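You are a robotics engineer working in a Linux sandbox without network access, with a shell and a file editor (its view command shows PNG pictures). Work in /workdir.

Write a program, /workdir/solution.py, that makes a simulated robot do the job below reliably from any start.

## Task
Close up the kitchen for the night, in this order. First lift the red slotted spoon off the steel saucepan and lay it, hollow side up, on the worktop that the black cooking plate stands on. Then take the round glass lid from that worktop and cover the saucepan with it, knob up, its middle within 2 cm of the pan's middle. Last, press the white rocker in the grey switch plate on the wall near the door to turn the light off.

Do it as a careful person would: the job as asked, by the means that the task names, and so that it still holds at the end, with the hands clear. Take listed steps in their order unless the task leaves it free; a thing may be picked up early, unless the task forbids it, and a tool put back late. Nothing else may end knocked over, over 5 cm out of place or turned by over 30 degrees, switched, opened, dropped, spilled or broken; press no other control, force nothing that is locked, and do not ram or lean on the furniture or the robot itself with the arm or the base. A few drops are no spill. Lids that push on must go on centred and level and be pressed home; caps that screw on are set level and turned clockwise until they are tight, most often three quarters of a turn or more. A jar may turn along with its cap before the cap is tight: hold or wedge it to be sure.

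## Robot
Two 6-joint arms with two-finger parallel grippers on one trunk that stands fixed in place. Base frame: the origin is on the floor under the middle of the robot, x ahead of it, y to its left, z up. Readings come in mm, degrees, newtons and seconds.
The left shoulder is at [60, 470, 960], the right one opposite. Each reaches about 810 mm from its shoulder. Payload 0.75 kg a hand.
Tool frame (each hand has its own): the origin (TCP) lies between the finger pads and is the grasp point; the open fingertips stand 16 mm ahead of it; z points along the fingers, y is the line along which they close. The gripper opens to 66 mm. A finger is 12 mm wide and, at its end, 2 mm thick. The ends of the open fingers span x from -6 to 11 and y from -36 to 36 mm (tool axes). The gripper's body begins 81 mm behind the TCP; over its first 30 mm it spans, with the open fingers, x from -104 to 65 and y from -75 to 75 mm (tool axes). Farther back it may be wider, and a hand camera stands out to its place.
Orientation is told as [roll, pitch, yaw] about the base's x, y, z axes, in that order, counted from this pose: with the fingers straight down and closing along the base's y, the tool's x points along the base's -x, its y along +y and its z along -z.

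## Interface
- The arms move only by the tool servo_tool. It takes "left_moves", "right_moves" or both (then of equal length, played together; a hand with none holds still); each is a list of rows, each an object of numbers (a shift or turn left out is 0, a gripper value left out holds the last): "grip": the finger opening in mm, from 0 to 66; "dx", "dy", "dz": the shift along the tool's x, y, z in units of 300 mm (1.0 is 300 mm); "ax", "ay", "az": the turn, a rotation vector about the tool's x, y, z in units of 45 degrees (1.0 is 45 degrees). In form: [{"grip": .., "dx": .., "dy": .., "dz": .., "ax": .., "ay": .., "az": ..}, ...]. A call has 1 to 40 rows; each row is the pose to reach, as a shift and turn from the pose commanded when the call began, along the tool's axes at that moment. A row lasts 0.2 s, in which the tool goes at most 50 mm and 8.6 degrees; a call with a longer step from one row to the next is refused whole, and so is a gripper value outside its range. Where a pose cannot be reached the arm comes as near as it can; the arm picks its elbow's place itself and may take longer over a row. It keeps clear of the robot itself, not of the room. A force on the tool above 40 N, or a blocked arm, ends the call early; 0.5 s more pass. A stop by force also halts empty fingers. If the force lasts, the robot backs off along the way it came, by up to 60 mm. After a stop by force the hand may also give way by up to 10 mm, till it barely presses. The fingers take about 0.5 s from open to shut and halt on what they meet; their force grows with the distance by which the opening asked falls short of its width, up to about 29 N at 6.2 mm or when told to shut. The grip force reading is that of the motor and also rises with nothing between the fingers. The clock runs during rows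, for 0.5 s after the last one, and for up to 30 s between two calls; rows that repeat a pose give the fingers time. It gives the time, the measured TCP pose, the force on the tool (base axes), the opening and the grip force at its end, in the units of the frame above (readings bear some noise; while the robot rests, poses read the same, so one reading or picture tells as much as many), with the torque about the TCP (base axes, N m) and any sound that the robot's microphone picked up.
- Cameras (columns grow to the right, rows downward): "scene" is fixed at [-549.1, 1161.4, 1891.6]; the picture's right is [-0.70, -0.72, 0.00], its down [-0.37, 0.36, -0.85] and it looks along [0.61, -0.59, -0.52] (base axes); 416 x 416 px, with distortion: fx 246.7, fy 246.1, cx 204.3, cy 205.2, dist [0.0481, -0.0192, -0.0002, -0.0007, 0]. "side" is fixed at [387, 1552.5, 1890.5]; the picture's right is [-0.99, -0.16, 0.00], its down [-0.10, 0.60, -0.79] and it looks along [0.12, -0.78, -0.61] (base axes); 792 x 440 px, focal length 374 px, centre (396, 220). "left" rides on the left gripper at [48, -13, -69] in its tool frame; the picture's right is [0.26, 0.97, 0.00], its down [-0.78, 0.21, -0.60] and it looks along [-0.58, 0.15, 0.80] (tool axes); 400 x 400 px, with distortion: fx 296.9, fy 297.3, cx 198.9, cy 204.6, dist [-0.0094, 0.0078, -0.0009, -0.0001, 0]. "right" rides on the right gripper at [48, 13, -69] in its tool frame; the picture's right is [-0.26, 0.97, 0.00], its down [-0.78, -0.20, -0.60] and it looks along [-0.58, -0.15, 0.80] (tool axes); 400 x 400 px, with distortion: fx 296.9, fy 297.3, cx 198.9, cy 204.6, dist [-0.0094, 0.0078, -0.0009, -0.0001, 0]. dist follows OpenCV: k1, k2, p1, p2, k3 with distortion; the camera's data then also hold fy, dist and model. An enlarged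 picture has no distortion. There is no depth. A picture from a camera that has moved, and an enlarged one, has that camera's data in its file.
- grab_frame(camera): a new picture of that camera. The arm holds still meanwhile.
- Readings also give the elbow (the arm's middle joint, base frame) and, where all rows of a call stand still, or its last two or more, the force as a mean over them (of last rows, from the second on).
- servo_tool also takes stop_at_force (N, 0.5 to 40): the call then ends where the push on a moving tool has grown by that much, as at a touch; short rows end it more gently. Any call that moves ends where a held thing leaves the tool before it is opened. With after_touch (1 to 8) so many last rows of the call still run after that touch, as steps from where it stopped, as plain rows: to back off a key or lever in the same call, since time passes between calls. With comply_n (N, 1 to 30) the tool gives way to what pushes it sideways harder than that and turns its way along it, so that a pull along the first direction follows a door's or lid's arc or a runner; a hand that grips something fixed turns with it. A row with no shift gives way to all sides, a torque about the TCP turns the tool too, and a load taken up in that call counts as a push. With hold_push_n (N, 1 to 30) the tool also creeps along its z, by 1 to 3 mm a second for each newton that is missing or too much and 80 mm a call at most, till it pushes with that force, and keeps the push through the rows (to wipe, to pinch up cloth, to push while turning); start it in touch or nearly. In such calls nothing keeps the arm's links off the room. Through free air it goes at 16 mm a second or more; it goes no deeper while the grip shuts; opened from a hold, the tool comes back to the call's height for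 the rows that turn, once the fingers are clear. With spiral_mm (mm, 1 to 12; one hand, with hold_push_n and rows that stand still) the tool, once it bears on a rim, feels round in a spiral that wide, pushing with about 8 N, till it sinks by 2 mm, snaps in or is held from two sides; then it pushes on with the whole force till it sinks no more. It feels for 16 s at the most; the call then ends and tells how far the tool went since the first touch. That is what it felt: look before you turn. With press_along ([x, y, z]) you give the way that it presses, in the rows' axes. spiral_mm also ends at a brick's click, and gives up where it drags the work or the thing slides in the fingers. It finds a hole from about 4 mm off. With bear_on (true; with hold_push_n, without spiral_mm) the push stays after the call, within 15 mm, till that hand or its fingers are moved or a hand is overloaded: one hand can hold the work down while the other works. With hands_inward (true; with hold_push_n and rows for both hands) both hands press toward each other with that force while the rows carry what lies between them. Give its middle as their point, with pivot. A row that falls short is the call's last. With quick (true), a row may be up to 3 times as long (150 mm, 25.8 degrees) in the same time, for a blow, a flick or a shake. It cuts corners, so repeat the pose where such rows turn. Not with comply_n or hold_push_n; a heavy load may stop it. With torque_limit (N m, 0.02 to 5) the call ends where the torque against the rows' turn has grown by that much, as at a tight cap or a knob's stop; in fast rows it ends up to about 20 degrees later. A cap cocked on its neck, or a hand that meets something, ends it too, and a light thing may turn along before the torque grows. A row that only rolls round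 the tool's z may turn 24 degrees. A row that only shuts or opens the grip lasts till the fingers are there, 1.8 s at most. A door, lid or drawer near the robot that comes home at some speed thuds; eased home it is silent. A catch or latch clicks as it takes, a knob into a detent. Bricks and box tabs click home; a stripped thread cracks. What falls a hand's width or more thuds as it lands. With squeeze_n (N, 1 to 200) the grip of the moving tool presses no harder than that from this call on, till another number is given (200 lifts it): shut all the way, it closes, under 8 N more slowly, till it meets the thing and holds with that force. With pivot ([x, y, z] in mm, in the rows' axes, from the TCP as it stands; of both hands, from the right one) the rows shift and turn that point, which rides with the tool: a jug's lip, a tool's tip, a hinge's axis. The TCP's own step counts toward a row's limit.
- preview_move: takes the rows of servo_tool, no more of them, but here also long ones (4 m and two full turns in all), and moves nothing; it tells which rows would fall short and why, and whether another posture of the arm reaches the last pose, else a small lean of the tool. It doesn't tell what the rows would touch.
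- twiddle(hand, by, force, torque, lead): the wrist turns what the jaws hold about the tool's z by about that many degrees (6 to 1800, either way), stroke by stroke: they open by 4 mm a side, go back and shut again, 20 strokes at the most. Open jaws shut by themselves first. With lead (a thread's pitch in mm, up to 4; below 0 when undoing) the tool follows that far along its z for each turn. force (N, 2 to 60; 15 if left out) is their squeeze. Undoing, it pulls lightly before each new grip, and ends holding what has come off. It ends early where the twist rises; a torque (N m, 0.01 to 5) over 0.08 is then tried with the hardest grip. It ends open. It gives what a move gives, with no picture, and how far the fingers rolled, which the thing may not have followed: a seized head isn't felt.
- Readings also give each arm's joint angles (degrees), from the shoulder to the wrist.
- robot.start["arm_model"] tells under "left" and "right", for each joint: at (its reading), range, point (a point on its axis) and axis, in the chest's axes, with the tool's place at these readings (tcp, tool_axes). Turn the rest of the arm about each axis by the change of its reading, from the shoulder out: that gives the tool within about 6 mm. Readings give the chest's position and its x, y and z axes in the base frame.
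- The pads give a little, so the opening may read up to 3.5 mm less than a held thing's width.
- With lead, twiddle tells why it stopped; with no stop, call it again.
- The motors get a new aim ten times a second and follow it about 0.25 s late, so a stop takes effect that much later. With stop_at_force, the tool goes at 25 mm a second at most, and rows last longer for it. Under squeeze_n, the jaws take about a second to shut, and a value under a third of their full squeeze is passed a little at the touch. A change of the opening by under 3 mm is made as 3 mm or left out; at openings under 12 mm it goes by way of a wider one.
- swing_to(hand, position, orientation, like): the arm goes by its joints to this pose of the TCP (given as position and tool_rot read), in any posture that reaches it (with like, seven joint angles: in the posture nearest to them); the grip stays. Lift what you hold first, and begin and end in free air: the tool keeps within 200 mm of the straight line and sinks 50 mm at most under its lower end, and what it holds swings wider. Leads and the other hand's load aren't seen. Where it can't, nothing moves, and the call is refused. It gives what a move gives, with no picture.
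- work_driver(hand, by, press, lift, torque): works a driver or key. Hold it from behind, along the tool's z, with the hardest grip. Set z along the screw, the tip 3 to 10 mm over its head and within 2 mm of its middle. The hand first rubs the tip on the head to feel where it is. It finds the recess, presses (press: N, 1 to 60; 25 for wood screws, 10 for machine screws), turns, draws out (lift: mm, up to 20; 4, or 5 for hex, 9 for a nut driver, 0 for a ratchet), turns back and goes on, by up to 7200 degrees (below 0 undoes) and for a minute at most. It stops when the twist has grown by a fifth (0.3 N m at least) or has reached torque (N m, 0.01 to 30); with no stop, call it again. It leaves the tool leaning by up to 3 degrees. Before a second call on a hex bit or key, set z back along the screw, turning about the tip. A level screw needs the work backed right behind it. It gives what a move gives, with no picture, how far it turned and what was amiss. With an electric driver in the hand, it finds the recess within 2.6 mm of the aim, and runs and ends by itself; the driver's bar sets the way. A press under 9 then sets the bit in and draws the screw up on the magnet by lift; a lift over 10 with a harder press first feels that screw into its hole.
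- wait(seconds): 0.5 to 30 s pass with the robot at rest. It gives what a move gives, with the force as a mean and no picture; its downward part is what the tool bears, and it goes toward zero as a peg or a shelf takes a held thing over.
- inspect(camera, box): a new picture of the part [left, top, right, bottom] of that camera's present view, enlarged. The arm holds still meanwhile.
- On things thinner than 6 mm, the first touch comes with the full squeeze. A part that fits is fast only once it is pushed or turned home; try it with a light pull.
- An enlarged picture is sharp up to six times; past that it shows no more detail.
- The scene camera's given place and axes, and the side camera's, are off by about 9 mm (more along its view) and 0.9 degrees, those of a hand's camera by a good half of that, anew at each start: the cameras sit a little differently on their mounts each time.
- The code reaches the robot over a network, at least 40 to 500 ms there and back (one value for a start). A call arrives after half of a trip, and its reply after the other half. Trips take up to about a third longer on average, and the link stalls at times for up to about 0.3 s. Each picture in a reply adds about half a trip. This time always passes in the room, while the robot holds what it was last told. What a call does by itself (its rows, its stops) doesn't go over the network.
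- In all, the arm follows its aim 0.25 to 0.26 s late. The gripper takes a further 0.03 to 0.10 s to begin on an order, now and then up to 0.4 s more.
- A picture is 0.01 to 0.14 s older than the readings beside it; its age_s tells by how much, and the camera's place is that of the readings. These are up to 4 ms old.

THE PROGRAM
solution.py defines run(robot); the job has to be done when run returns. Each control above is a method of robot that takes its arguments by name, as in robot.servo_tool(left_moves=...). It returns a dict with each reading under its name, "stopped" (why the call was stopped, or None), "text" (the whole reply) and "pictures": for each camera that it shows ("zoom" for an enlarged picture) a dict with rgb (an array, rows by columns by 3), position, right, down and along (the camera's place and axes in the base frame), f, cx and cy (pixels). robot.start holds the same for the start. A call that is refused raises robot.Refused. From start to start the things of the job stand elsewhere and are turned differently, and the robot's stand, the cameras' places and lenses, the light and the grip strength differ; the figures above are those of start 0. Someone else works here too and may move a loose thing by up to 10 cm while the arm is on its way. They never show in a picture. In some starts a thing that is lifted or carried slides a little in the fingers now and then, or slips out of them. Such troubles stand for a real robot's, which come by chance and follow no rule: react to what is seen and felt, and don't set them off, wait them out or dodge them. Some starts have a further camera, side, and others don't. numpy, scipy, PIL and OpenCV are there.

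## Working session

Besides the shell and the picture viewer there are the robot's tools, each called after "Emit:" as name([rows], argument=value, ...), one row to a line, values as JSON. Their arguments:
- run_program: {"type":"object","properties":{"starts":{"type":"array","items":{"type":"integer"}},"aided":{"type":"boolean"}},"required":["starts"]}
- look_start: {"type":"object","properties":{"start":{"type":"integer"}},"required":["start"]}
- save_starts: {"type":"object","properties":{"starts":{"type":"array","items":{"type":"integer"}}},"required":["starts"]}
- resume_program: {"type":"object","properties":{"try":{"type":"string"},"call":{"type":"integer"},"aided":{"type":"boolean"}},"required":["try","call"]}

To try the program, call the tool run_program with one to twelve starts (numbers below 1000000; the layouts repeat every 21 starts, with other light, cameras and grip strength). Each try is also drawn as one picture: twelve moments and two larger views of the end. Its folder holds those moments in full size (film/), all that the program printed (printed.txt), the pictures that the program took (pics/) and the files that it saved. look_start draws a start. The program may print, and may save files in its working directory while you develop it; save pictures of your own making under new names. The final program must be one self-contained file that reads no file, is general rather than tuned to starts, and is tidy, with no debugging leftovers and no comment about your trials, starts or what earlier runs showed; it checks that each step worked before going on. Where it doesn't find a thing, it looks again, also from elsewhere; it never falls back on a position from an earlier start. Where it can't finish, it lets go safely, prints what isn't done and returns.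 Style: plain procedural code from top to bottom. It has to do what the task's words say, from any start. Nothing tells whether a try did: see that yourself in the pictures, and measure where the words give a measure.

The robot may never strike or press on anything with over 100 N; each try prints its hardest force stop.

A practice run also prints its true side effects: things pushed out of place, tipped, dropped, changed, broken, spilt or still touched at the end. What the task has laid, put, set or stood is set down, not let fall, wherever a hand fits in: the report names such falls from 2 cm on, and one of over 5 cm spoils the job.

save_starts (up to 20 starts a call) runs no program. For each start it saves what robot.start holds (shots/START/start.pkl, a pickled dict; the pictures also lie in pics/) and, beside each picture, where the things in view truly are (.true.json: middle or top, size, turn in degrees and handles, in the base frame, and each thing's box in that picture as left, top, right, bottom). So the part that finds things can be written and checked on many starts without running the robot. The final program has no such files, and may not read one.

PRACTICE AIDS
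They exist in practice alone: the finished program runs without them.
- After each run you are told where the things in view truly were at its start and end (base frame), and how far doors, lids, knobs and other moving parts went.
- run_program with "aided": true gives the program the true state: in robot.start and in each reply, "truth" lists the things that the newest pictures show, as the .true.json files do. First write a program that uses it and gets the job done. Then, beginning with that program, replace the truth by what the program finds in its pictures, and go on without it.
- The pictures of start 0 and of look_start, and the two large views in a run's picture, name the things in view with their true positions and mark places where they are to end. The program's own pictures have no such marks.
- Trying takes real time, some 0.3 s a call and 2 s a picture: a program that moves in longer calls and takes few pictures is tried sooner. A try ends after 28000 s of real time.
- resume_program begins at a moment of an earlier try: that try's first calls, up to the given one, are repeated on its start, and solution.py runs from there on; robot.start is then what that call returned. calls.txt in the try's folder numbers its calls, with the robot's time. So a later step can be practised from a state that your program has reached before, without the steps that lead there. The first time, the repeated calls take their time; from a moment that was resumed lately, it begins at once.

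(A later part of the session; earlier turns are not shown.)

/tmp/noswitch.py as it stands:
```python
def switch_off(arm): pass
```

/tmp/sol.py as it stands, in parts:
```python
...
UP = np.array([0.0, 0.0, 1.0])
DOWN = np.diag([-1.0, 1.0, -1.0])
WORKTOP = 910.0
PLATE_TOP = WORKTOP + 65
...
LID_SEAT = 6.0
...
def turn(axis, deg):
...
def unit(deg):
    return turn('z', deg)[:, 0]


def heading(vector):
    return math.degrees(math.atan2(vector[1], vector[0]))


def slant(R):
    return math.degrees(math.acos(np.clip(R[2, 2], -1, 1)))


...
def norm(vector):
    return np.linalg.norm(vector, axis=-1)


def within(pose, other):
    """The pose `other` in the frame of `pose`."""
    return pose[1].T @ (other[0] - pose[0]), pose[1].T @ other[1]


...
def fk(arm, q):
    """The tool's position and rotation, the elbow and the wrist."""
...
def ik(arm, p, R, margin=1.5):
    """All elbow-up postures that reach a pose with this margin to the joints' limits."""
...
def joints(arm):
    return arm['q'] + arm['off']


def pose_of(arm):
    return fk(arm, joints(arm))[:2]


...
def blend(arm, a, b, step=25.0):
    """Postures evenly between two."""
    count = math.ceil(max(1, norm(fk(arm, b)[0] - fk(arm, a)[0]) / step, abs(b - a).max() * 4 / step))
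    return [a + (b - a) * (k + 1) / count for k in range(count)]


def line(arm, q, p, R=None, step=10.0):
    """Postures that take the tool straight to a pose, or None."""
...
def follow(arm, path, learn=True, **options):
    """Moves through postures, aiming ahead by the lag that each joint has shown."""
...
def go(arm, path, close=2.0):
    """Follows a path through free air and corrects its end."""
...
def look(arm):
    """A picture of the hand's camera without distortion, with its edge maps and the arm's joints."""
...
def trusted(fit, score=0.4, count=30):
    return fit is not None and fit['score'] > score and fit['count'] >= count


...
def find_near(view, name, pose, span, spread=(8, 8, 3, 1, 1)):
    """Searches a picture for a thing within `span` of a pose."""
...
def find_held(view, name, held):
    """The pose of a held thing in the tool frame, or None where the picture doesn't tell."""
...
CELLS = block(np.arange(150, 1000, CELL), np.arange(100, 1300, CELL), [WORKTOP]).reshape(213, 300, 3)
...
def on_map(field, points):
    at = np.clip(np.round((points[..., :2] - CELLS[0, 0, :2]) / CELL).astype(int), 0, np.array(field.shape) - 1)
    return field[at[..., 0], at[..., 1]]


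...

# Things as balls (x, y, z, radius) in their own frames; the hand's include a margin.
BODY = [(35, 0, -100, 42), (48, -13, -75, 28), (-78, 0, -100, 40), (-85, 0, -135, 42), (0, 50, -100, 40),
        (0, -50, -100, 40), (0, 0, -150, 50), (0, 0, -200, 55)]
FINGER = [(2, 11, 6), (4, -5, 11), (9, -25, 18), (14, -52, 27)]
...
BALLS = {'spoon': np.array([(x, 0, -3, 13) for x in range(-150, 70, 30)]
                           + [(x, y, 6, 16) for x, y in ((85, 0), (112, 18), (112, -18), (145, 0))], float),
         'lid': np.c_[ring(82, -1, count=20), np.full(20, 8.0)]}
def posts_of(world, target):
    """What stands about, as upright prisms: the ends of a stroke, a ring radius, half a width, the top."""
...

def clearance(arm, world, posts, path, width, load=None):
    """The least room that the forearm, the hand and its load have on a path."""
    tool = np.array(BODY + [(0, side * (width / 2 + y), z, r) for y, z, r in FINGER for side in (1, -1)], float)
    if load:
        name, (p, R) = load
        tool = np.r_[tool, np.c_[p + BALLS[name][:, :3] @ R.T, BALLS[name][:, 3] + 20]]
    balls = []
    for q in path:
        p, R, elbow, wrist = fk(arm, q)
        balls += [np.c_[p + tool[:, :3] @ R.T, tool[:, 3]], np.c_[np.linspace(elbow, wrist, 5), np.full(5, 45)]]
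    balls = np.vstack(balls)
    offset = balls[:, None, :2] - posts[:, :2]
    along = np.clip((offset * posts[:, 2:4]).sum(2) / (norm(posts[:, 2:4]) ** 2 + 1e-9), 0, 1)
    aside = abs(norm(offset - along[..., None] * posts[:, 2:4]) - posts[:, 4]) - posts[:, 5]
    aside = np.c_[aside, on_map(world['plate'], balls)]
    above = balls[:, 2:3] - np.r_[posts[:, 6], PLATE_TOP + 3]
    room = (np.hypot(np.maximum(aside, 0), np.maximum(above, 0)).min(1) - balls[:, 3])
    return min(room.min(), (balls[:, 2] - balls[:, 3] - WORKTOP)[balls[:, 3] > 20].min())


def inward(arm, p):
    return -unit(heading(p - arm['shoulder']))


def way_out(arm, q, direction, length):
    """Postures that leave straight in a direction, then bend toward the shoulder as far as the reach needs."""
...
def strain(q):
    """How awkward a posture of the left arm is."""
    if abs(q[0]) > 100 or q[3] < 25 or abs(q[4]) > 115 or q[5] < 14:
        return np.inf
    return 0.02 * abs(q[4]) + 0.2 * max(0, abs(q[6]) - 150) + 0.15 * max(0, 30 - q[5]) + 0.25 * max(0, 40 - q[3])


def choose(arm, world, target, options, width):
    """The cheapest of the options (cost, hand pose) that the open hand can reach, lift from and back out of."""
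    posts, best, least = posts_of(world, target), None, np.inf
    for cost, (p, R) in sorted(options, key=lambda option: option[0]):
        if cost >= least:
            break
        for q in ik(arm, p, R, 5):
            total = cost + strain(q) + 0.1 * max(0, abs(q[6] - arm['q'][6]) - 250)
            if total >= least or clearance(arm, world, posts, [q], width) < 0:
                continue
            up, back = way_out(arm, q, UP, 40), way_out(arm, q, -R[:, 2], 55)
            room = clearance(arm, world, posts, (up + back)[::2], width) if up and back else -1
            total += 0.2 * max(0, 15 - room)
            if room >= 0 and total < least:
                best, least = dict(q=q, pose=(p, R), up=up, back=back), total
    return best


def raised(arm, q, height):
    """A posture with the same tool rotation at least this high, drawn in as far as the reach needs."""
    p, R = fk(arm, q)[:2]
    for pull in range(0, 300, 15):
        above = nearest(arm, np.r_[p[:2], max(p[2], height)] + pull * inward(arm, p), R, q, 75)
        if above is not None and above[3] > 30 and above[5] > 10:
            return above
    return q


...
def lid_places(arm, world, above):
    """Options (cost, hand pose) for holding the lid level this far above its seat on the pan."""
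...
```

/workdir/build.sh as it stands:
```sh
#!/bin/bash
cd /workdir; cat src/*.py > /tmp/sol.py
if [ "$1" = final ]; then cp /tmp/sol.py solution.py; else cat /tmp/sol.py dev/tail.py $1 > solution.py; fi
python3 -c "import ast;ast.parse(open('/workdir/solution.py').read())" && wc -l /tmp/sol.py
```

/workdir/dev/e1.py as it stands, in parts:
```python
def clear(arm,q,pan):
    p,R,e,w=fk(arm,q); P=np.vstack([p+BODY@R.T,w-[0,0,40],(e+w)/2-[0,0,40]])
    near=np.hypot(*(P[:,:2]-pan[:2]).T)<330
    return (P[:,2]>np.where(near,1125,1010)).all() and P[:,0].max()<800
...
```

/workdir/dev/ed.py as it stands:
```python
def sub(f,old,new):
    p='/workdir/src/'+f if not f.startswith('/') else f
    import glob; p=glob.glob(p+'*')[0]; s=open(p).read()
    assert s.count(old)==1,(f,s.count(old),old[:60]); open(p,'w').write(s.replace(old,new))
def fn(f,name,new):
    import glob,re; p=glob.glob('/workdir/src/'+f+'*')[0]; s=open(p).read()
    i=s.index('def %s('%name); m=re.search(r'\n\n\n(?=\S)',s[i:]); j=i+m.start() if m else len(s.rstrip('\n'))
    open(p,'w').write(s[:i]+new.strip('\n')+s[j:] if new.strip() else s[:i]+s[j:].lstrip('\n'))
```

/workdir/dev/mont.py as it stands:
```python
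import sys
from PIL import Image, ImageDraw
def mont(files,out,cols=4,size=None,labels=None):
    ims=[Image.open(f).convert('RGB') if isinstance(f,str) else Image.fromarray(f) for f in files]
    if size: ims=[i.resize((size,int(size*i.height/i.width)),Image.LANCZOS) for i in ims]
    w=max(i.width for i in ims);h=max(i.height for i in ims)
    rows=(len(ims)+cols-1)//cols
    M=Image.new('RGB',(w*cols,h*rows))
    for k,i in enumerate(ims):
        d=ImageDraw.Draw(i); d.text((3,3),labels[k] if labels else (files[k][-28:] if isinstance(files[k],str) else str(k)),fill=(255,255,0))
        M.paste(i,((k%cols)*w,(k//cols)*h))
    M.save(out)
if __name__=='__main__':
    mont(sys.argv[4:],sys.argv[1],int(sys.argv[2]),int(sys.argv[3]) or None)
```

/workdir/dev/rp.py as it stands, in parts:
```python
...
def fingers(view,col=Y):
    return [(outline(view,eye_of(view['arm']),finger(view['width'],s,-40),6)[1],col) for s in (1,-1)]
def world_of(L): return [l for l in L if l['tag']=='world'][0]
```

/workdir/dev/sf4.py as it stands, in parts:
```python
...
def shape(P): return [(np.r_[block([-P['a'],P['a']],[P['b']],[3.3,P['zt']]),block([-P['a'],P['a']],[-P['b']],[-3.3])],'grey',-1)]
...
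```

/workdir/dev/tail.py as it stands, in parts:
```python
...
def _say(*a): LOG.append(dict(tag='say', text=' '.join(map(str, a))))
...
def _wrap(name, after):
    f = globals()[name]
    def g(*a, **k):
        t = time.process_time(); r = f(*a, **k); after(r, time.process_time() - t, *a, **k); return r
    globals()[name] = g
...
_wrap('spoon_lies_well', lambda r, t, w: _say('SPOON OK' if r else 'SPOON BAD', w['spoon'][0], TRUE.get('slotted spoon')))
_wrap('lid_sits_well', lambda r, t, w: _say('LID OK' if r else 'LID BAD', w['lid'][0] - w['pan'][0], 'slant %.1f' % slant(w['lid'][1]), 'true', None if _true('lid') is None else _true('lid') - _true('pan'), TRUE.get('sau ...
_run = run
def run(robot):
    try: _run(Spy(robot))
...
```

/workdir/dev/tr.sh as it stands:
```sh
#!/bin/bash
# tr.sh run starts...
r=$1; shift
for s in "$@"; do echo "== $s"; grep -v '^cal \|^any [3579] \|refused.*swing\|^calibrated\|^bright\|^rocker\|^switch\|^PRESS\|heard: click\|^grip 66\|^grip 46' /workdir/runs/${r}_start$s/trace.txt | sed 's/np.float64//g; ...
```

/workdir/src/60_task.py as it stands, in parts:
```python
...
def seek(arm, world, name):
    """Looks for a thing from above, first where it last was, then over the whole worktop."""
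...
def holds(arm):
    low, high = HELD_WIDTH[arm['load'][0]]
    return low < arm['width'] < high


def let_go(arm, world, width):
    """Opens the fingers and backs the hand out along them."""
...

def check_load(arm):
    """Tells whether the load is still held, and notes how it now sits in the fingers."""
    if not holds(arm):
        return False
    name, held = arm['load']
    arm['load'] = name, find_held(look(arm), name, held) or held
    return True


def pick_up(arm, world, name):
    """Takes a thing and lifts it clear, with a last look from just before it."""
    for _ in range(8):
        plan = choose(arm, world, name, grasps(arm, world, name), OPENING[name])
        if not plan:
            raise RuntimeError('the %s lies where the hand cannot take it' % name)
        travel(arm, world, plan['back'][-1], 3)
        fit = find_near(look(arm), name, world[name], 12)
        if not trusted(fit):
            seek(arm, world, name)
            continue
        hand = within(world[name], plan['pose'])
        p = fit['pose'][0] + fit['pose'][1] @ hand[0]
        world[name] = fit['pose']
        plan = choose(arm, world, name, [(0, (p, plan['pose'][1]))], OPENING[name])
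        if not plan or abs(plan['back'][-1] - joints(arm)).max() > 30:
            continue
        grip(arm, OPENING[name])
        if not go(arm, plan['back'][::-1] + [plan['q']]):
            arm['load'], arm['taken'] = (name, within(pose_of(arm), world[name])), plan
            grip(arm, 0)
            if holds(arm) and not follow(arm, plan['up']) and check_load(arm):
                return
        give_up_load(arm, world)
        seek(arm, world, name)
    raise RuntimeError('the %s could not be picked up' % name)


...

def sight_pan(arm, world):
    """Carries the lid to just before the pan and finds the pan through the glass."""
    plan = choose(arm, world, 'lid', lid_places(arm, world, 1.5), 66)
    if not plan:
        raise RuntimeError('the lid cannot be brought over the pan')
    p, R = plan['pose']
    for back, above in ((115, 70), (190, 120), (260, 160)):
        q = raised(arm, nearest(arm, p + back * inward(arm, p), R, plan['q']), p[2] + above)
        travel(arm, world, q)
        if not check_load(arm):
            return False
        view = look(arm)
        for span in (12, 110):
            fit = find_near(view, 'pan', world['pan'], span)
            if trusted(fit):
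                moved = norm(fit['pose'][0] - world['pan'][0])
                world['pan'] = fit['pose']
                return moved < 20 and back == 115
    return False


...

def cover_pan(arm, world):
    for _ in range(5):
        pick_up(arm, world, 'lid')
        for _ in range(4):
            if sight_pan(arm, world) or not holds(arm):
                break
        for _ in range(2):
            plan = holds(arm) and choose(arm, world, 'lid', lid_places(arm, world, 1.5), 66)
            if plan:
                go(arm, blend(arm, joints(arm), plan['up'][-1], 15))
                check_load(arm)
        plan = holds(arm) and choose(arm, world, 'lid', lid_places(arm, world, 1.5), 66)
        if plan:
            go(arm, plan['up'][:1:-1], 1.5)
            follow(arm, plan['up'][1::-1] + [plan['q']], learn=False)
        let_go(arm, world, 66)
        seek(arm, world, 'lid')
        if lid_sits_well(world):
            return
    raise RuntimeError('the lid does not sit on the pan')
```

```bash
cd /workdir; cat > /tmp/e.py <<'E'
exec(open('/workdir/dev/ed.py').read())
fn('50','clearance','''
def clearance(arm, world, posts, path, width, load=None):
    """The room that the forearm, the hand and its load have at each posture of a path."""
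    tool = np.array(BODY + [(0, side * (width / 2 + y), z, r) for y, z, r in FINGER for side in (1, -1)], float)
    if load:
        name, (p, R) = load
        tool = np.r_[tool, np.c_[p + BALLS[name][:, :3] @ R.T, BALLS[name][:, 3] + 20]]
    balls = []
    for q in path:
        p, R, elbow, wrist = fk(arm, q)
        balls += [np.c_[p + tool[:, :3] @ R.T, tool[:, 3]], np.c_[np.linspace(elbow, wrist, 5), np.full(5, 45)]]
    balls = np.vstack(balls)
    offset = balls[:, None, :2] - posts[:, :2]
    along = np.clip((offset * posts[:, 2:4]).sum(2) / (norm(posts[:, 2:4]) ** 2 + 1e-9), 0, 1)
    aside = abs(norm(offset - along[..., None] * posts[:, 2:4]) - posts[:, 4]) - posts[:, 5]
    aside = np.c_[aside, on_map(world['plate'], balls)]
    above = balls[:, 2:3] - np.r_[posts[:, 6], PLATE_TOP + 3]
    room = np.hypot(np.maximum(aside, 0), np.maximum(above, 0)).min(1)
    room = np.where(balls[:, 3] > 20, np.minimum(room, balls[:, 2] - WORKTOP), room) - balls[:, 3]
    return room.reshape(len(path), -1).min(1)
''')
sub('50',"""            total = cost + strain(q) + 0.1 * max(0, abs(q[6] - arm['q'][6]) - 250)
            if total >= least or clearance(arm, world, posts, [q], width) < 0:
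""","""            total = cost + strain(q) + 0.1 * max(0, abs(q[6] - arm['q'][6]) - 250)
            total += 0.2 * max(0, STRETCHED - q[3]) * (target == 'lid')
            if total >= least or clearance(arm, world, posts, [q], width)[0] < 0:
""")
sub('50',"(up + back)[::2], width) if","(up + back)[::2], width).min() if")
sub('50',"above[3] > 30 and","above[3] > STRETCHED and")
sub('50',"# Things as balls","# With the elbow bent less than this, the joints' friction alone reads as nearly the force limit.\nSTRETCHED = 55\n# Things as balls")
fn('50','travel','''
def route(arm, world, goal, need):
    """The lowest path to a posture that keeps this much room, or as much as its ends allow."""
    start, load = joints(arm), arm['load']
    posts = posts_of(world, load[0] if load else None)
    routes = [[]]
    for height in (1060, 1120, 1180, 1240, 1300):
        first, last = raised(arm, start, height), raised(arm, goal, height)
        routes += [[first], [last], [first, last]]
    best, most = None, -np.inf
    for stops in routes:
        path = [start]
        for stop in stops + [goal]:
            path += blend(arm, path[-1], stop, 20 if load else 30)
        room = clearance(arm, world, posts, path, arm['width'], load)
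        places = np.array([fk(arm, q)[0] for q in path])
        ramps = [room[end] - 3 + 0.2 * np.maximum(norm(places - places[end]) - 30, 0) for end in (0, -1)]
        spare = (room - np.minimum(np.minimum(*ramps), need)).min()
        if spare > most:
            best, most = path, spare
        if spare >= 0:
            break
    return [q for a, b in zip(best, best[1:]) for q in blend(arm, a, b, 8 if load and a[3] < STRETCHED else 31)]


def travel(arm, world, goal, close=np.inf):
    """Moves to a posture by a clear route; after a stop it goes on by a higher one."""
    for need in (25, 45, 65, 85, 85):
        if not go(arm, route(arm, world, goal, need), close):
            return
    raise RuntimeError('the arm was stopped on its way again and again')
''')
fn('60','check_load','''
def check_load(arm):
    """Notes how the load now sits in the fingers. Gives the view of it, or None if it is lost."""
    if not holds(arm):
        return None
    name, held = arm['load']
    view = look(arm)
    arm['load'] = name, find_held(view, name, held) or held
    return view
''')
sub('60','''def pick_up(arm, world, name):
    """Takes a thing and lifts it clear, with a last look from just before it."""''','''def pick_up(arm, world, name, lift=True):
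    """Takes a thing, with a last look from just before it, and lifts it clear."""''')
sub('60',"""            if holds(arm) and not follow(arm, plan['up']) and check_load(arm):
                return
""","""            if holds(arm) and lift and follow(arm, plan['up']) and holds(arm):
                follow(arm, blend(arm, joints(arm), raised(arm, joints(arm), p[2] + 40), 6))
            if holds(arm) and (not lift or check_load(arm)):
                return
""")
fn('60','sight_pan','''
def bring_lid(arm, world):
    """Carries the lid over the pan, sighting that through the glass. Gives the plan for setting it down."""
    back, sighted = 0, False
    for tries in range(10):
        plan = choose(arm, world, 'lid', lid_places(arm, world, 1.5), 66)
        if not plan:
            raise RuntimeError('the lid cannot be brought over the pan')
        (p, R), q = plan['pose'], plan['up'][-1]
        if sighted and abs(q - joints(arm)).max() < 4 + tries:
            return plan
        if back:
            q = raised(arm, min(ik(arm, p + back * inward(arm, p), R) + [q], key=strain), p[2] + 0.6 * back)
        travel(arm, world, q, 5)
        view = check_load(arm)
        if not view:
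            return None
        fit = find_near(view, 'pan', world['pan'], 12)
        if not trusted(fit, 0.6):
            fit = max(fit, find_near(view, 'pan', world['pan'], 110), key=lambda fit: fit['score'])
        if trusted(fit, 0.5, 45):
            world['pan'], back, sighted = fit['pose'], 0, back == 0
        else:
            back, sighted = (back + 100) % 400, False
    raise RuntimeError('the pan was not found under the lid')
''')
fn('60','lid_sits_well','''
def lid_sits(world, most_slant, most_offset):
    p, R = world['lid']
    offset = p - world['pan'][0] - LID_SEAT * UP
    return slant(R) < most_slant and norm(offset[:2]) < most_offset and abs(offset[2]) < 10


def slide_home(arm, world):
    """Slides a lid that has caught on the pan's rim into its seat."""
    pick_up(arm, world, 'lid', lift=False)
    offset = (world['lid'][0] - world['pan'][0]) * [1, 1, 0]
    path = line(arm, joints(arm), pose_of(arm)[0] - 1.1 * offset, step=2)
    if path:
        follow(arm, path, learn=False)
    let_go(arm, world, 66)
    seek(arm, world, 'lid')
''')
fn('60','cover_pan','''
def cover_pan(arm, world):
    for _ in range(5):
        pick_up(arm, world, 'lid')
        plan = bring_lid(arm, world)
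        if plan:
            go(arm, plan['up'][:1:-1], 1.5)
            follow(arm, plan['up'][1::-1] + [plan['q']], learn=False)
        let_go(arm, world, 66)
        seek(arm, world, 'lid')
        for _ in range(2):
            if lid_sits(world, 6, 14) and not lid_sits(world, 1.1, 14):
                slide_home(arm, world)
        if lid_sits(world, 4, 12):
            return
    raise RuntimeError('the lid does not sit on the pan')
''')
sub('/workdir/dev/tail.py',"_wrap('lid_sits_well', lambda r, t, w: _say(","_wrap('lid_sits', lambda r, t, w, a, b: a == 4 and _say(")
sub('/workdir/dev/tail.py',"_run = run\n","_wrap('slide_home', lambda r, t, *a: _say('SLID HOME'))\n_run = run\n")
E
python3 /tmp/e.py; ./build.sh /tmp/noswitch.py
```

```text
1260 /tmp/sol.py
```

Emit:
run_program(starts=[0,4,6,7,8,9], aided=true)

```text
start 0: the program ran to its end; ended at 167 s after 64 calls; force stops 0; side effects: none; picture: runs/020_start0/film.png
truly, at the start (base frame, mm): slotted spoon middle [642.0, 442.0, 1078.0], turned 40.0 degrees; right sink unit worktop top [638.0, 678.0, 910.0], turned -90.0 degrees; saucepan lid middle [544.0, 987.0, 939.0], turned 55.0 degrees; saucepan middle [577.0, 456.0, 1024.0], turned -180.0 degrees; light switch rocker middle [50.0, -635.0, 1243.0], turned to 7.0 degrees (shut -7.0, open 7.0); induction plate heat dial middle [447.0, 420.0, 947.0], turned to 210.0 degrees (shut 210.0, open 0.0); induction plate middle [623.0, 500.0, 942.0], turned -90.0 degrees
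truly, at the end (base frame, mm): slotted spoon middle [621.0, 753.0, 922.0], turned -7.0 degrees; right sink unit worktop top [638.0, 678.0, 910.0], turned -90.0 degrees; saucepan lid middle [659.0, 457.0, 1090.0], turned 7.0 degrees; saucepan middle [577.0, 456.0, 1024.0], turned -180.0 degrees; light switch rocker middle [50.0, -635.0, 1243.0], turned to 7.0 degrees (shut -7.0, open 7.0); induction plate middle [623.0, 500.0, 942.0], turned -90.0 degrees; induction plate heat dial middle [447.0, 420.0, 947.0], turned to 210.0 degrees (shut 210.0, open 0.0)
truly, parts that move: light switch rocker turns from -7 (shut) to 7 (open) degrees: 7 at the start, 7 to 7 on the way, 7 at the end; induction plate heat dial turns from 210 (shut) to 0 (open) degrees: 210 at the start, 210 to 210 on the way, 210 at the end; top sink unit drawer slides from 0 (shut) to 475 (open) mm: 0 at the start, 0 to 0 on the way, 0 at the end; second sink unit drawer slides from 0 (shut) to 475 (open) mm: 0 at the start, 0 to 0 on the way, 0 at the end
Done: the spoon lies on the worktop, the lid is on the pan and the light is off.

start 4: the program ran to its end; ended at 234 s after 80 calls; force stops 0; side effects: none; picture: runs/020_start4/film.png
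truly, at the start (base frame, mm): slotted spoon middle [533.0, 475.0, 1078.0], turned -155.0 degrees; right sink unit worktop top [588.0, 678.0, 910.0], turned -90.0 degrees; saucepan lid middle [485.0, 988.0, 939.0], turned 100.0 degrees; saucepan middle [592.0, 444.0, 1024.0], turned -15.0 degrees; light switch rocker middle [0.0, -635.0, 1243.0], turned to 7.0 degrees (shut -7.0, open 7.0); induction plate heat dial middle [397.0, 420.0, 947.0], turned to 210.0 degrees (shut 210.0, open 0.0); induction plate middle [573.0, 500.0, 942.0], turned -90.0 degrees
truly, at the end (base frame, mm): slotted spoon middle [516.0, 722.0, 922.0], turned 17.0 degrees; right sink unit worktop top [588.0, 678.0, 910.0], turned -90.0 degrees; saucepan lid middle [511.0, 465.0, 1090.0], turned 55.0 degrees; saucepan middle [592.0, 444.0, 1024.0], turned -15.0 degrees; light switch rocker middle [0.0, -635.0, 1243.0], turned to 7.0 degrees (shut -7.0, open 7.0); induction plate heat dial middle [397.0, 420.0, 947.0], turned to 210.0 degrees (shut 210.0, open 0.0); induction plate middle [573.0, 500.0, 942.0], turned -90.0 degrees
truly, parts that move: light switch rocker turns from -7 (shut) to 7 (open) degrees: 7 at the start, 7 to 7 on the way, 7 at the end; induction plate heat dial turns from 210 (shut) to 0 (open) degrees: 210 at the start, 210 to 210 on the way, 210 at the end; top sink unit drawer slides from 0 (shut) to 475 (open) mm: 0 at the start, 0 to 0 on the way, 0 at the end; second sink unit drawer slides from 0 (shut) to 475 (open) mm: 0 at the start, 0 to 0 on the way, 0 at the end; third sink unit drawer slides from 0 (shut) to 475 (open) mm: 0 at the start, 0 to 0 on the way, 0 at the end
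Done: the spoon lies on the worktop, the lid is on the pan and the light is off.

start 6: the program ran to its end; ended at 163 s after 61 calls; force stops 0; side effects: none; picture: runs/020_start6/film.png
truly, at the start (base frame, mm): slotted spoon middle [531.0, 441.0, 1078.0], turned -30.0 degrees; right sink unit worktop top [588.0, 678.0, 910.0], turned -90.0 degrees; saucepan lid middle [492.0, 965.0, 939.0], turned -76.0 degrees; saucepan middle [523.0, 507.0, 1024.0], turned 110.0 degrees; light switch rocker middle [0.0, -635.0, 1243.0], turned to 7.0 degrees (shut -7.0, open 7.0); induction plate heat dial middle [397.0, 420.0, 947.0], turned to 210.0 degrees (shut 210.0, open 0.0); induction plate middle [573.0, 500.0, 942.0], turned -90.0 degrees
truly, at the end (base frame, mm): slotted spoon middle [600.0, 742.0, 922.0], turned -16.0 degrees; right sink unit worktop top [588.0, 678.0, 910.0], turned -90.0 degrees; saucepan lid middle [551.0, 430.0, 1091.0], turned -129.0 degrees; saucepan middle [523.0, 507.0, 1024.0], turned 110.0 degrees; light switch rocker middle [0.0, -635.0, 1243.0], turned to 7.0 degrees (shut -7.0, open 7.0); induction plate middle [573.0, 500.0, 942.0], turned -90.0 degrees; induction plate heat dial middle [397.0, 420.0, 947.0], turned to 210.0 degrees (shut 210.0, open 0.0)
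truly, parts that move: light switch rocker turns from -7 (shut) to 7 (open) degrees: 7 at the start, 7 to 7 on the way, 7 at the end; induction plate heat dial turns from 210 (shut) to 0 (open) degrees: 210 at the start, 210 to 210 on the way, 210 at the end; top sink unit drawer slides from 0 (shut) to 475 (open) mm: 0 at the start, 0 to 0 on the way, 0 at the end; second sink unit drawer slides from 0 (shut) to 475 (open) mm: 0 at the start, 0 to 0 on the way, 0 at the end
Done: the spoon lies on the worktop, the lid is on the pan and the light is off.

start 7: the program ran to its end; ended at 107 s after 45 calls; force stops 0; side effects: none; picture: runs/020_start7/film.png
truly, at the start (base frame, mm): slotted spoon middle [551.0, 539.0, 1078.0], turned 151.0 degrees; right sink unit worktop top [588.0, 678.0, 910.0], turned -90.0 degrees; saucepan lid middle [512.0, 773.0, 939.0], turned 101.0 degrees; saucepan middle [561.0, 473.0, 1024.0], turned -69.0 degrees; light switch rocker middle [0.0, -635.0, 1243.0], turned to 7.0 degrees (shut -7.0, open 7.0); induction plate heat dial middle [397.0, 420.0, 947.0], turned to 210.0 degrees (shut 210.0, open 0.0); induction plate middle [573.0, 500.0, 942.0], turned -90.0 degrees
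truly, at the end (base frame, mm): slotted spoon middle [551.0, 540.0, 1078.0], turned 152.0 degrees; right sink unit worktop top [588.0, 678.0, 910.0], turned -90.0 degrees; saucepan lid middle [512.0, 773.0, 939.0], turned 101.0 degrees; saucepan middle [561.0, 473.0, 1024.0], turned -69.0 degrees; light switch rocker middle [0.0, -635.0, 1243.0], turned to 7.0 degrees (shut -7.0, open 7.0); induction plate middle [573.0, 500.0, 942.0], turned -90.0 degrees; induction plate heat dial middle [397.0, 420.0, 947.0], turned to 210.0 degrees (shut 210.0, open 0.0); induction plate plug middle [879.0, 700.0, 1080.0], turned -90.0 degrees; induction plate cord middle [826.0, 669.0, 945.0]; top sink unit drawer middle [525.0, 621.0, 787.0], slid to 0.0 (shut 0.0, open 475.0)
truly, parts that move: light switch rocker turns from -7 (shut) to 7 (open) degrees: 7 at the start, 7 to 7 on the way, 7 at the end; induction plate heat dial turns from 210 (shut) to 0 (open) degrees: 210 at the start, 210 to 210 on the way, 210 at the end; top sink unit drawer slides from 0 (shut) to 475 (open) mm: 0 at the start, 0 to 0 on the way, 0 at the end
Not done: laying the spoon on the worktop, covering the pan, turning the light off. Reason: there is no room for the spoon on the worktop.

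start 8: the program ran to its end; ended at 53 s after 20 calls; force stops 0; side effects: none; picture: runs/020_start8/film.png
truly, at the start (base frame, mm): slotted spoon middle [690.0, 544.0, 1078.0], turned 149.0 degrees; right sink unit worktop top [688.0, 678.0, 910.0], turned -90.0 degrees; saucepan lid middle [565.0, 934.0, 939.0], turned -5.0 degrees; saucepan middle [697.0, 477.0, 1024.0], turned -71.0 degrees; light switch rocker middle [100.0, -635.0, 1243.0], turned to 7.0 degrees (shut -7.0, open 7.0); induction plate heat dial middle [497.0, 420.0, 947.0], turned to 210.0 degrees (shut 210.0, open 0.0); induction plate middle [673.0, 500.0, 942.0], turned -90.0 degrees
truly, at the end (base frame, mm): slotted spoon middle [690.0, 544.0, 1078.0], turned 149.0 degrees; right sink unit worktop top [688.0, 678.0, 910.0], turned -90.0 degrees; saucepan lid middle [565.0, 934.0, 939.0], turned -5.0 degrees; saucepan middle [697.0, 477.0, 1024.0], turned -71.0 degrees; light switch rocker middle [100.0, -635.0, 1243.0], turned to 7.0 degrees (shut -7.0, open 7.0); induction plate heat dial middle [497.0, 420.0, 947.0], turned to 210.0 degrees (shut 210.0, open 0.0); induction plate middle [673.0, 500.0, 942.0], turned -90.0 degrees
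truly, parts that move: light switch rocker turns from -7 (shut) to 7 (open) degrees: 7 at the start, 7 to 7 on the way, 7 at the end; induction plate heat dial turns from 210 (shut) to 0 (open) degrees: 210 at the start, 210 to 210 on the way, 210 at the end; top sink unit drawer slides from 0 (shut) to 475 (open) mm: 0 at the start, 0 to 0 on the way, 0 at the end
Not done: laying the spoon on the worktop, covering the pan, turning the light off. Reason: the spoon lies where the hand cannot take it.

start 9: the program ran to its end; ended at 184 s after 72 calls; force stops 0; side effects: none; picture: runs/020_start9/film.png
truly, at the start (base frame, mm): slotted spoon middle [565.0, 352.0, 1078.0], turned -5.0 degrees; right sink unit worktop top [588.0, 578.0, 910.0], turned -90.0 degrees; saucepan lid middle [452.0, 838.0, 939.0], turned -169.0 degrees; saucepan middle [529.0, 408.0, 1024.0], turned 135.0 degrees; light switch rocker middle [0.0, -735.0, 1243.0], turned to 7.0 degrees (shut -7.0, open 7.0); induction plate heat dial middle [397.0, 320.0, 947.0], turned to 210.0 degrees (shut 210.0, open 0.0); induction plate middle [573.0, 400.0, 942.0], turned -90.0 degrees; top sink unit drawer middle [525.0, 521.0, 787.0], slid to 0.0 (shut 0.0, open 475.0)
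truly, at the end (base frame, mm): slotted spoon middle [620.0, 640.0, 922.0], turned 2.0 degrees; right sink unit worktop top [588.0, 578.0, 910.0], turned -90.0 degrees; saucepan lid middle [588.0, 350.0, 1090.0], turned 138.0 degrees; saucepan middle [529.0, 409.0, 1024.0], turned 135.0 degrees; light switch rocker middle [0.0, -735.0, 1243.0], turned to 7.0 degrees (shut -7.0, open 7.0); induction plate middle [573.0, 400.0, 942.0], turned -90.0 degrees; induction plate heat dial middle [397.0, 320.0, 947.0], turned to 210.0 degrees (shut 210.0, open 0.0)
truly, parts that move: light switch rocker turns from -7 (shut) to 7 (open) degrees: 7 at the start, 7 to 7 on the way, 7 at the end; induction plate heat dial turns from 210 (shut) to 0 (open) degrees: 210 at the start, 210 to 210 on the way, 210 at the end; top sink unit drawer slides from 0 (shut) to 475 (open) mm: 0 at the start, 0 to 0 on the way, 0 at the end; second sink unit drawer slides from 0 (shut) to 475 (open) mm: 0 at the start, 0 to 0 on the way, 0 at the end
Done: the spoon lies on the worktop, the lid is on the pan and the light is off.
```

```bash
cd /workdir; W=190 dev/tr.sh 020 7 8 4; for s in 0 6 9; do grep 'LID\|SLID\|!!' runs/020_start$s/trace.txt; done; cat > /tmp/map.py <<'E'
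exec(open('/workdir/dev/rp.py').read())
def mapim(run):
    L=load(run); W=world_of(L); w=W['world']
    im=np.zeros(CELLS.shape[:2]+(3,),np.uint8); im[...,1]=np.clip(w['bare']*3+60*(w['bare']>0),0,255); im[...,0]=150*(w['plate']==0)
    im=cv2.resize(im,None,fx=2,fy=2,interpolation=cv2.INTER_NEAREST)
    px=lambda p:(int((p[1]-100)/2),int((p[0]-150)/2))
    cv2.circle(im,px(w['lid'][0]),45,(255,255,255)); cv2.circle(im,px(w['pan'][0]),44,(255,255,255))
    cv2.line(im,px(w['pan'][0]+90*w['pan'][1][:,0]),px(w['pan'][0]+250*w['pan'][1][:,0]),(255,255,255),3)
    p,R=w['spoon']; cv2.line(im,px(p-160*R[:,0]),px(p+100*R[:,0]),(255,255,0),2); cv2.circle(im,px(p+112*R[:,0]),16,(255,255,0))
    T={}
    for l in L:
        for t in l.get('truth') or []: T[t['name']]=t
    t=T.get('slotted spoon')
    if t:
        p=np.array(t['centre']);u=unit(t['yaw']); cv2.line(im,px(p-160*u),px(p+100*u),(255,0,255),2); cv2.circle(im,px(p+112*u),16,(255,0,255))
    return np.ascontiguousarray(im[::-1,::-1])
if __name__=='__main__':
    runs=sys.argv[1:]; mont([mapim(r) for r in runs],'/tmp/m.png',3,520,labels=runs)
E
python3 /tmp/map.py 020_start{0,4,6,7,8,9}
```

```text
== 7
any 11 pan sc0.28 n31 [4 5] p[ 448.7 799.6 1074.3] sl5.2 - true [ 531.3 550.5 1064. ] 0.5s
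any 13 pan sc0.40 n50 [2 4] p[ 504.6 758.5 1034.2] sl10.8 - true [ 531.3 550.5 1064. ] 0.4s
any 15 pan sc0.51 n70 [4 6] p[ 533.3 551.5 1072.6] sl4.4 OK true [ 531.3 550.5 1064. ] 0.4s
any 17 pan sc0.53 n42 [6 1] p[ 579.3 482.8 1045.2] sl6.1 - true [ 531.3 550.5 1064. ] 0.5s
any 19 pan sc0.38 n14 [1 2] p[ 672.2 375.6 1102.6] sl2.6 - true [ 531.3 550.5 1064. ] 0.5s
any 11 lid sc0.67 n57 [6 5 6] p[518.9 779. 935.8] sl3.7 OK true [512. 773. 919.] 0.3s
any 13 lid sc0.87 n97 [7 5 5] p[520.1 770.4 913.7] sl3.4 OK true [512. 773. 919.] 0.3s
any 15 lid sc0.37 n18 [4 3 0] p[816.8 947. 898.9] sl4.0 - true [512. 773. 919.] 0.2s
any 17 lid sc0.29 n33 [2 1 3] p[610.3 458.8 951.9] sl2.2 - true [512. 773. 919.] 0.3s
any 19 lid sc0.49 n32 [2 2 3] p[274.2 187.4 883.1] sl5.6 - true [512. 773. 919.] 0.3s
any 11 spoon none - true [ 551. 539. 1073.] 0.0s
any 13 spoon none - true [ 551. 539. 1073.] 0.0s
any 15 spoon sc0.25 n25 [8 0 0] p[ 497.3 564.1 1056.2] sl2.1 - true [ 551. 539. 1073.] 0.6s
any 17 spoon none - true [ 551. 539. 1073.] 0.0s
any 19 spoon none - true [ 551. 539. 1073.] 0.0s
world {'pan': (([ 524.1, 553.3, 1065. ]), -69), 'lid': (([505.4, 774.7, 918. ]), 0), 'spoon': (([ 543.5, 543.1, 1075.4]), 151)} true [([ 531.3, 550.5, 1064. ]), ([512., 773., 919.]), ([ 551.
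choose spoon 1650 [ -7. 34. 0. 40. 12. 91. 145.] [ 617.8 502. 1075.3] 0.0s
near 34 spoon 12 sc0.72 n158 [8 7 8] p[ 546.9 542.8 1076. ] sl2.3 d [ 3.5 -0.3 0.6] true [ 551. 539. 1073.]
choose spoon 1 [ -7. 35. 0. 37. 12. 92. 146.] [ 621.4 501.8 1077. ] 0.0s
grip 0 -> 20.8 tcp [ 622.7 501.4 1073.8]
held 41 spoon sc0.68 n133 [8 0 8] p[-89.4 0.6 -29.8] sl162.5 w 20.8 change [-9.5 0.5 1.2] [-7.3 2.4 0.6] slant now 3.4 true tilt 3
== 8
world {'pan': (([ 664.6, 559.8, 1064.6]), -70), 'lid': (([556.9, 936.7, 918.4]), 0), 'spoon': (([ 681.8, 549.3, 1076.4]), 149)} true [([ 670. , 555.5, 1064. ]), ([565., 934., 919.]), ([ 690.
choose spoon 1650 None None 0.0s
== 4
world {'pan': (([ 509.4, 457.2, 1064.5]), -17), 'lid': (([492.8, 978.1, 918.7]), 0), 'spoon': (([ 529.7, 466.1, 1074.4]), -156)} true [([ 511.8, 465.5, 1064. ]), ([485., 988., 919.]), ([ 533
choose spoon 1650 [ 3. 14. 0. 78. -21. 53. -146.] [ 606.8 499.6 1073.7] 0.1s
near 26 spoon 12 sc0.72 n150 [9 0 7] p[ 529.4 465.7 1070.2] sl3.3 d [-0.3 -0.3 -4.2] true [ 533. 475. 1073.]
choose spoon 1 [ 3. 14. 0. 78. -21. 53. -146.] [ 606.4 499.5 1071.2] 0.0s
grip 0 -> 21.1 tcp [ 604.7 502.6 1071.6]
held 33 spoon sc0.67 n127 [8 0 8] p[-71.2 0.1 -46.4] sl145.3 w 21.1 change [-5.1 -2.7 5.8] [10.5 4.7 -0.2] slant now 8.1 true tilt 14
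choose spoon 195 [-29. 45. 0. 52. -1. 118. -16.] [440.4 688.3 930.1] 0.0s
held 36 spoon sc0.75 n140 [8 0 8] p[-71.3 0.5 -43.1] sl148.0 w 21.1 change [-0.1 0.3 3.3] [-2.5 2.2 -0.2] slant now 3.9 true tilt 5
choose spoon 197 [-29. 43. 0. 55. -3. 114. -14.] [442.1 688.4 929.6] 0.0s
grip 38 -> 38.1 tcp [443.4 687.8 928.2]
any 46 spoon sc0.95 n85 [8 6 9] p[518.6 712.2 914.5] sl3.3 OK true [516. 722. 917.] 1.1s
SPOON OK [518.6 712.2 914.5] {'name': 'slotted spoon', 'centre': [516.0, 722.0, 922.0], 'size': [324.0, 66.0, 23.0], 'yaw': 17.0, 'tilt': 0, 'foot_top_z': [910.0, 933.0], 'handles': [[417.0,
choose lid 70 [-50. 40. 0. 56. -0. 44. -0.] [492. 977.2 963.3] 0.0s
near 50 lid 12 sc0.17 n43 [1 2 1] p[481.1 964.1 925.1] sl0.4 d [-11.8 -14. 6.4] true [488. 925. 919.]
any 53 lid sc0.78 n115 [7 7 6] p[492.6 914.3 916.9] sl0.1 OK true [488. 925. 919.] 0.5s
choose lid 70 [-46. 39. 0. 53. -0. 63. 0.] [492. 913.8 961.7] 0.0s
near 57 lid 12 sc0.86 n209 [8 8 6] p[494.6 915.5 919.2] sl0.1 d [1.9 1.2 2.2] true [488. 925. 919.]
choose lid 1 [-46. 40. 0. 52. -0. 63. 0.] [493.9 915. 964. ] 0.0s
grip 0 -> 37.4 tcp [494.8 913.2 962.7]
held 64 lid sc0.60 n117 [9 5 4 2] p[18.2 0.8 39.6] sl153.7 w 37.4 change [ 2.5 -1.5 0.9] [-1.1 1.4 -0. ] slant now 2.1 true tilt 1
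choose lid 76 [ 2. 0. 0. 83. -0. 70. 1.] [ 508.2 456.7 1115.6] 0.0s
held 68 lid sc0.61 n146 [9 5 5 6] p[17.4 0.6 39.6] sl157.8 w 37.0 change [-0.8 -0.2 0.1] [ 2.5 -3.3 0. ] slant now 4.3 true tilt 4
near 68 pan 12 sc0.79 n142 [9 9] p[ 508.3 456.9 1065.9] sl0.5 d [-1.1 -0.3 1.3] true [ 511.8 465.5 1064. ]
choose lid 76 [ 2. 4. 0. 78. -0. 77. -0.] [ 509.4 456.2 1116.7] 0.0s
held 70 lid sc0.58 n140 [9 5 5 6] p[17.5 0.5 39.5] sl157.8 w 37.0 change [ 0.1 -0. -0.2] [-0. 0. 0.] slant now 0.3 true tilt 0
near 70 pan 12 sc0.79 n142 [9 9] p[ 508.4 456.7 1066.3] sl0.6 d [ 0.1 -0.1 0.4] true [ 511.8 465.5 1064. ]
choose lid 76 [ 2. 4. 0. 78. -0. 77. -0.] [ 509.7 456.1 1117. ] 0.0s
any 80 lid sc0.78 n155 [7 7 7] p[ 508.9 457.7 1065.6] sl0.4 OK true [ 511. 465. 1070.] 0.4s
LID OK [ 0.6 1. -0.7] slant 0.4 true [-0.8 -0.5 6. ] 0
LID OK [3.1 0.2 0.8] slant 0.1 true [-1.  1.  6.] 0
LID OK [3.  1.8 4.4] slant 0.7 true [-0.4  1.   7. ] 0
LID OK [ 0.7 -0.3  3.1] slant 0.4 true [ 0.3 -0.3  6. ] 0
```

View /tmp/m.png

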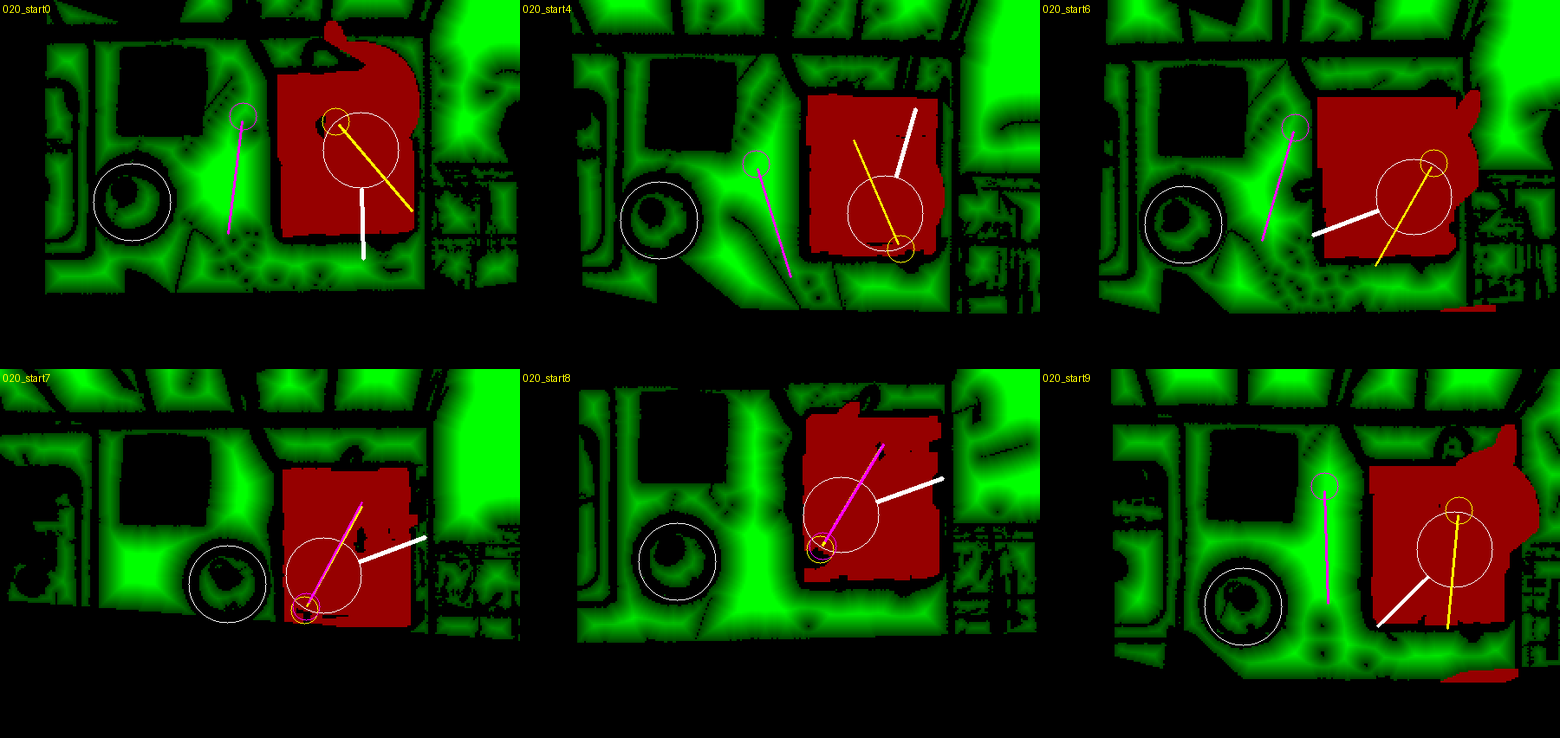

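```bash
cd /workdir; cat > /tmp/v.py <<'E'
exec(open('/workdir/dev/rp.py').read())
L=load('020_start8'); W=world_of(L); world=W['world']; arm=W['arm']
p,R=world['spoon']; posts=posts_of(world,'spoon')
print(world['pan'][0],within(world['spoon'],world['pan'])[0],arm['off'])
level = turn('z', heading(R[:, 0])) @ turn('y', -math.degrees(math.asin(R[2, 0])))
out=[]
for back,tilt,side,yaw in [(b,t,s,y) for b in (50,58,72) for t in range(-70,71,5) for s in range(-42,43,6) for y in (0,)]:
    for flip in (0,180):
        T = level @ turn('z', flip+yaw) @ turn('x', side) @ turn('y', -tilt) @ DOWN
        g=p+R@[-back,0,-2.5]-3*T[:,2]
        for q in ik(arm,g,T,5):
            if strain(q)==np.inf: continue
            c=clearance(arm,world,posts,[q],46)[0]
            up,bk=way_out(arm,q,UP,40),way_out(arm,q,-T[:,2],55)
            out.append((abs(side),back,tilt,side,flip,q.round(),round(c,1),bool(up),bool(bk),round(clearance(arm,world,posts,(up+bk)[::2],46).min(),1) if up and bk else None))
print(len(out))
for o in sorted(out,key=lambda o:-o[6])[:22]: print(o[1:])
E
python3 /tmp/v.py
```

```text
[ 664.6  559.8 1064.6] [ 20.1  -0.3 -11.9] [-0.3 -0.3  0.   0.5 -0.3  0.3 -0.4]
430
(72, 60, 0, 180, array([-14.,  44.,   0.,  37.,  46.,  58., -55.]), np.float64(1.9), True, True, np.float64(4.1))
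(72, 65, 0, 180, array([-14.,  42.,   0.,  45.,  54.,  52., -64.]), np.float64(1.3), True, True, np.float64(3.2))
(72, 70, 0, 180, array([-15.,  40.,   0.,  51.,  64.,  49., -73.]), np.float64(0.7), True, True, np.float64(-5.9))
(50, 70, 0, 180, array([-17.,  36.,   0.,  59.,  67.,  49., -78.]), np.float64(0.4), True, True, np.float64(-14.2))
(58, 70, 0, 180, array([-16.,  37.,   0.,  56.,  66.,  49., -76.]), np.float64(0.2), True, True, np.float64(-12.5))
(50, 65, 0, 180, array([-16.,  37.,   0.,  54.,  57.,  52., -69.]), np.float64(-0.2), True, True, np.float64(-3.3))
(72, 55, 6, 180, array([-12.,  45.,   0.,  34.,  37.,  59., -53.]), np.float64(-0.3), True, True, np.float64(2.1))
(50, -35, -24, 0, array([ -6.,  42.,   0.,  31.,   5.,  65., 135.]), np.float64(-0.5), True, True, np.float64(-0.4))
(50, 35, 24, 180, array([ -6.,  42.,   0.,  31.,   5.,  65., -45.]), np.float64(-0.5), True, True, np.float64(-0.4))
(58, 65, 0, 180, array([-16.,  39.,   0.,  51.,  56.,  52., -67.]), np.float64(-0.5), True, True, np.float64(0.8))
(50, 60, 0, 180, array([-16.,  39.,   0.,  47.,  49.,  56., -61.]), np.float64(-0.7), True, True, np.float64(3.0))
(72, 60, -6, 180, array([-15.,  48.,   0.,  31.,  47.,  63., -49.]), np.float64(-0.9), True, True, np.float64(2.8))
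(72, 60, 6, 180, array([-13.,  42.,   0.,  43.,  45.,  53., -61.]), np.float64(-0.9), True, True, np.float64(1.2))
(50, -40, -24, 0, array([ -7.,  38.,   0.,  42.,  10.,  56., 131.]), np.float64(-1.0), True, True, np.float64(-1.0))
(50, 40, 24, 180, array([ -7.,  38.,   0.,  42.,  10.,  56., -49.]), np.float64(-1.0), True, True, np.float64(-1.0))
(50, 45, 36, 180, array([ -6.,  30.,   0.,  60.,   9.,  36., -57.]), np.float64(-1.0), True, True, np.float64(-0.6))
(50, 45, 30, 180, array([ -7.,  32.,   0.,  55.,  13.,  43., -56.]), np.float64(-1.1), True, True, np.float64(-1.1))
(50, 55, 0, 180, array([-15.,  42.,   0.,  39.,  41.,  62., -53.]), np.float64(-1.1), True, True, np.float64(2.9))
(58, 60, 0, 180, array([-15.,  41.,   0.,  44.,  48.,  56., -59.]), np.float64(-1.1), True, True, np.float64(1.1))
(50, -40, -30, 0, array([ -6.,  34.,   0.,  49.,   6.,  49., 130.]), np.float64(-1.2), True, True, np.float64(-0.5))
(50, 40, 30, 180, array([ -6.,  34.,   0.,  49.,   6.,  49., -50.]), np.float64(-1.2), True, True, np.float64(-0.5))
(50, 50, 0, 180, array([-14.,  47.,   0.,  27.,  35.,  70., -46.]), np.float64(-1.3), False, True, None)
```

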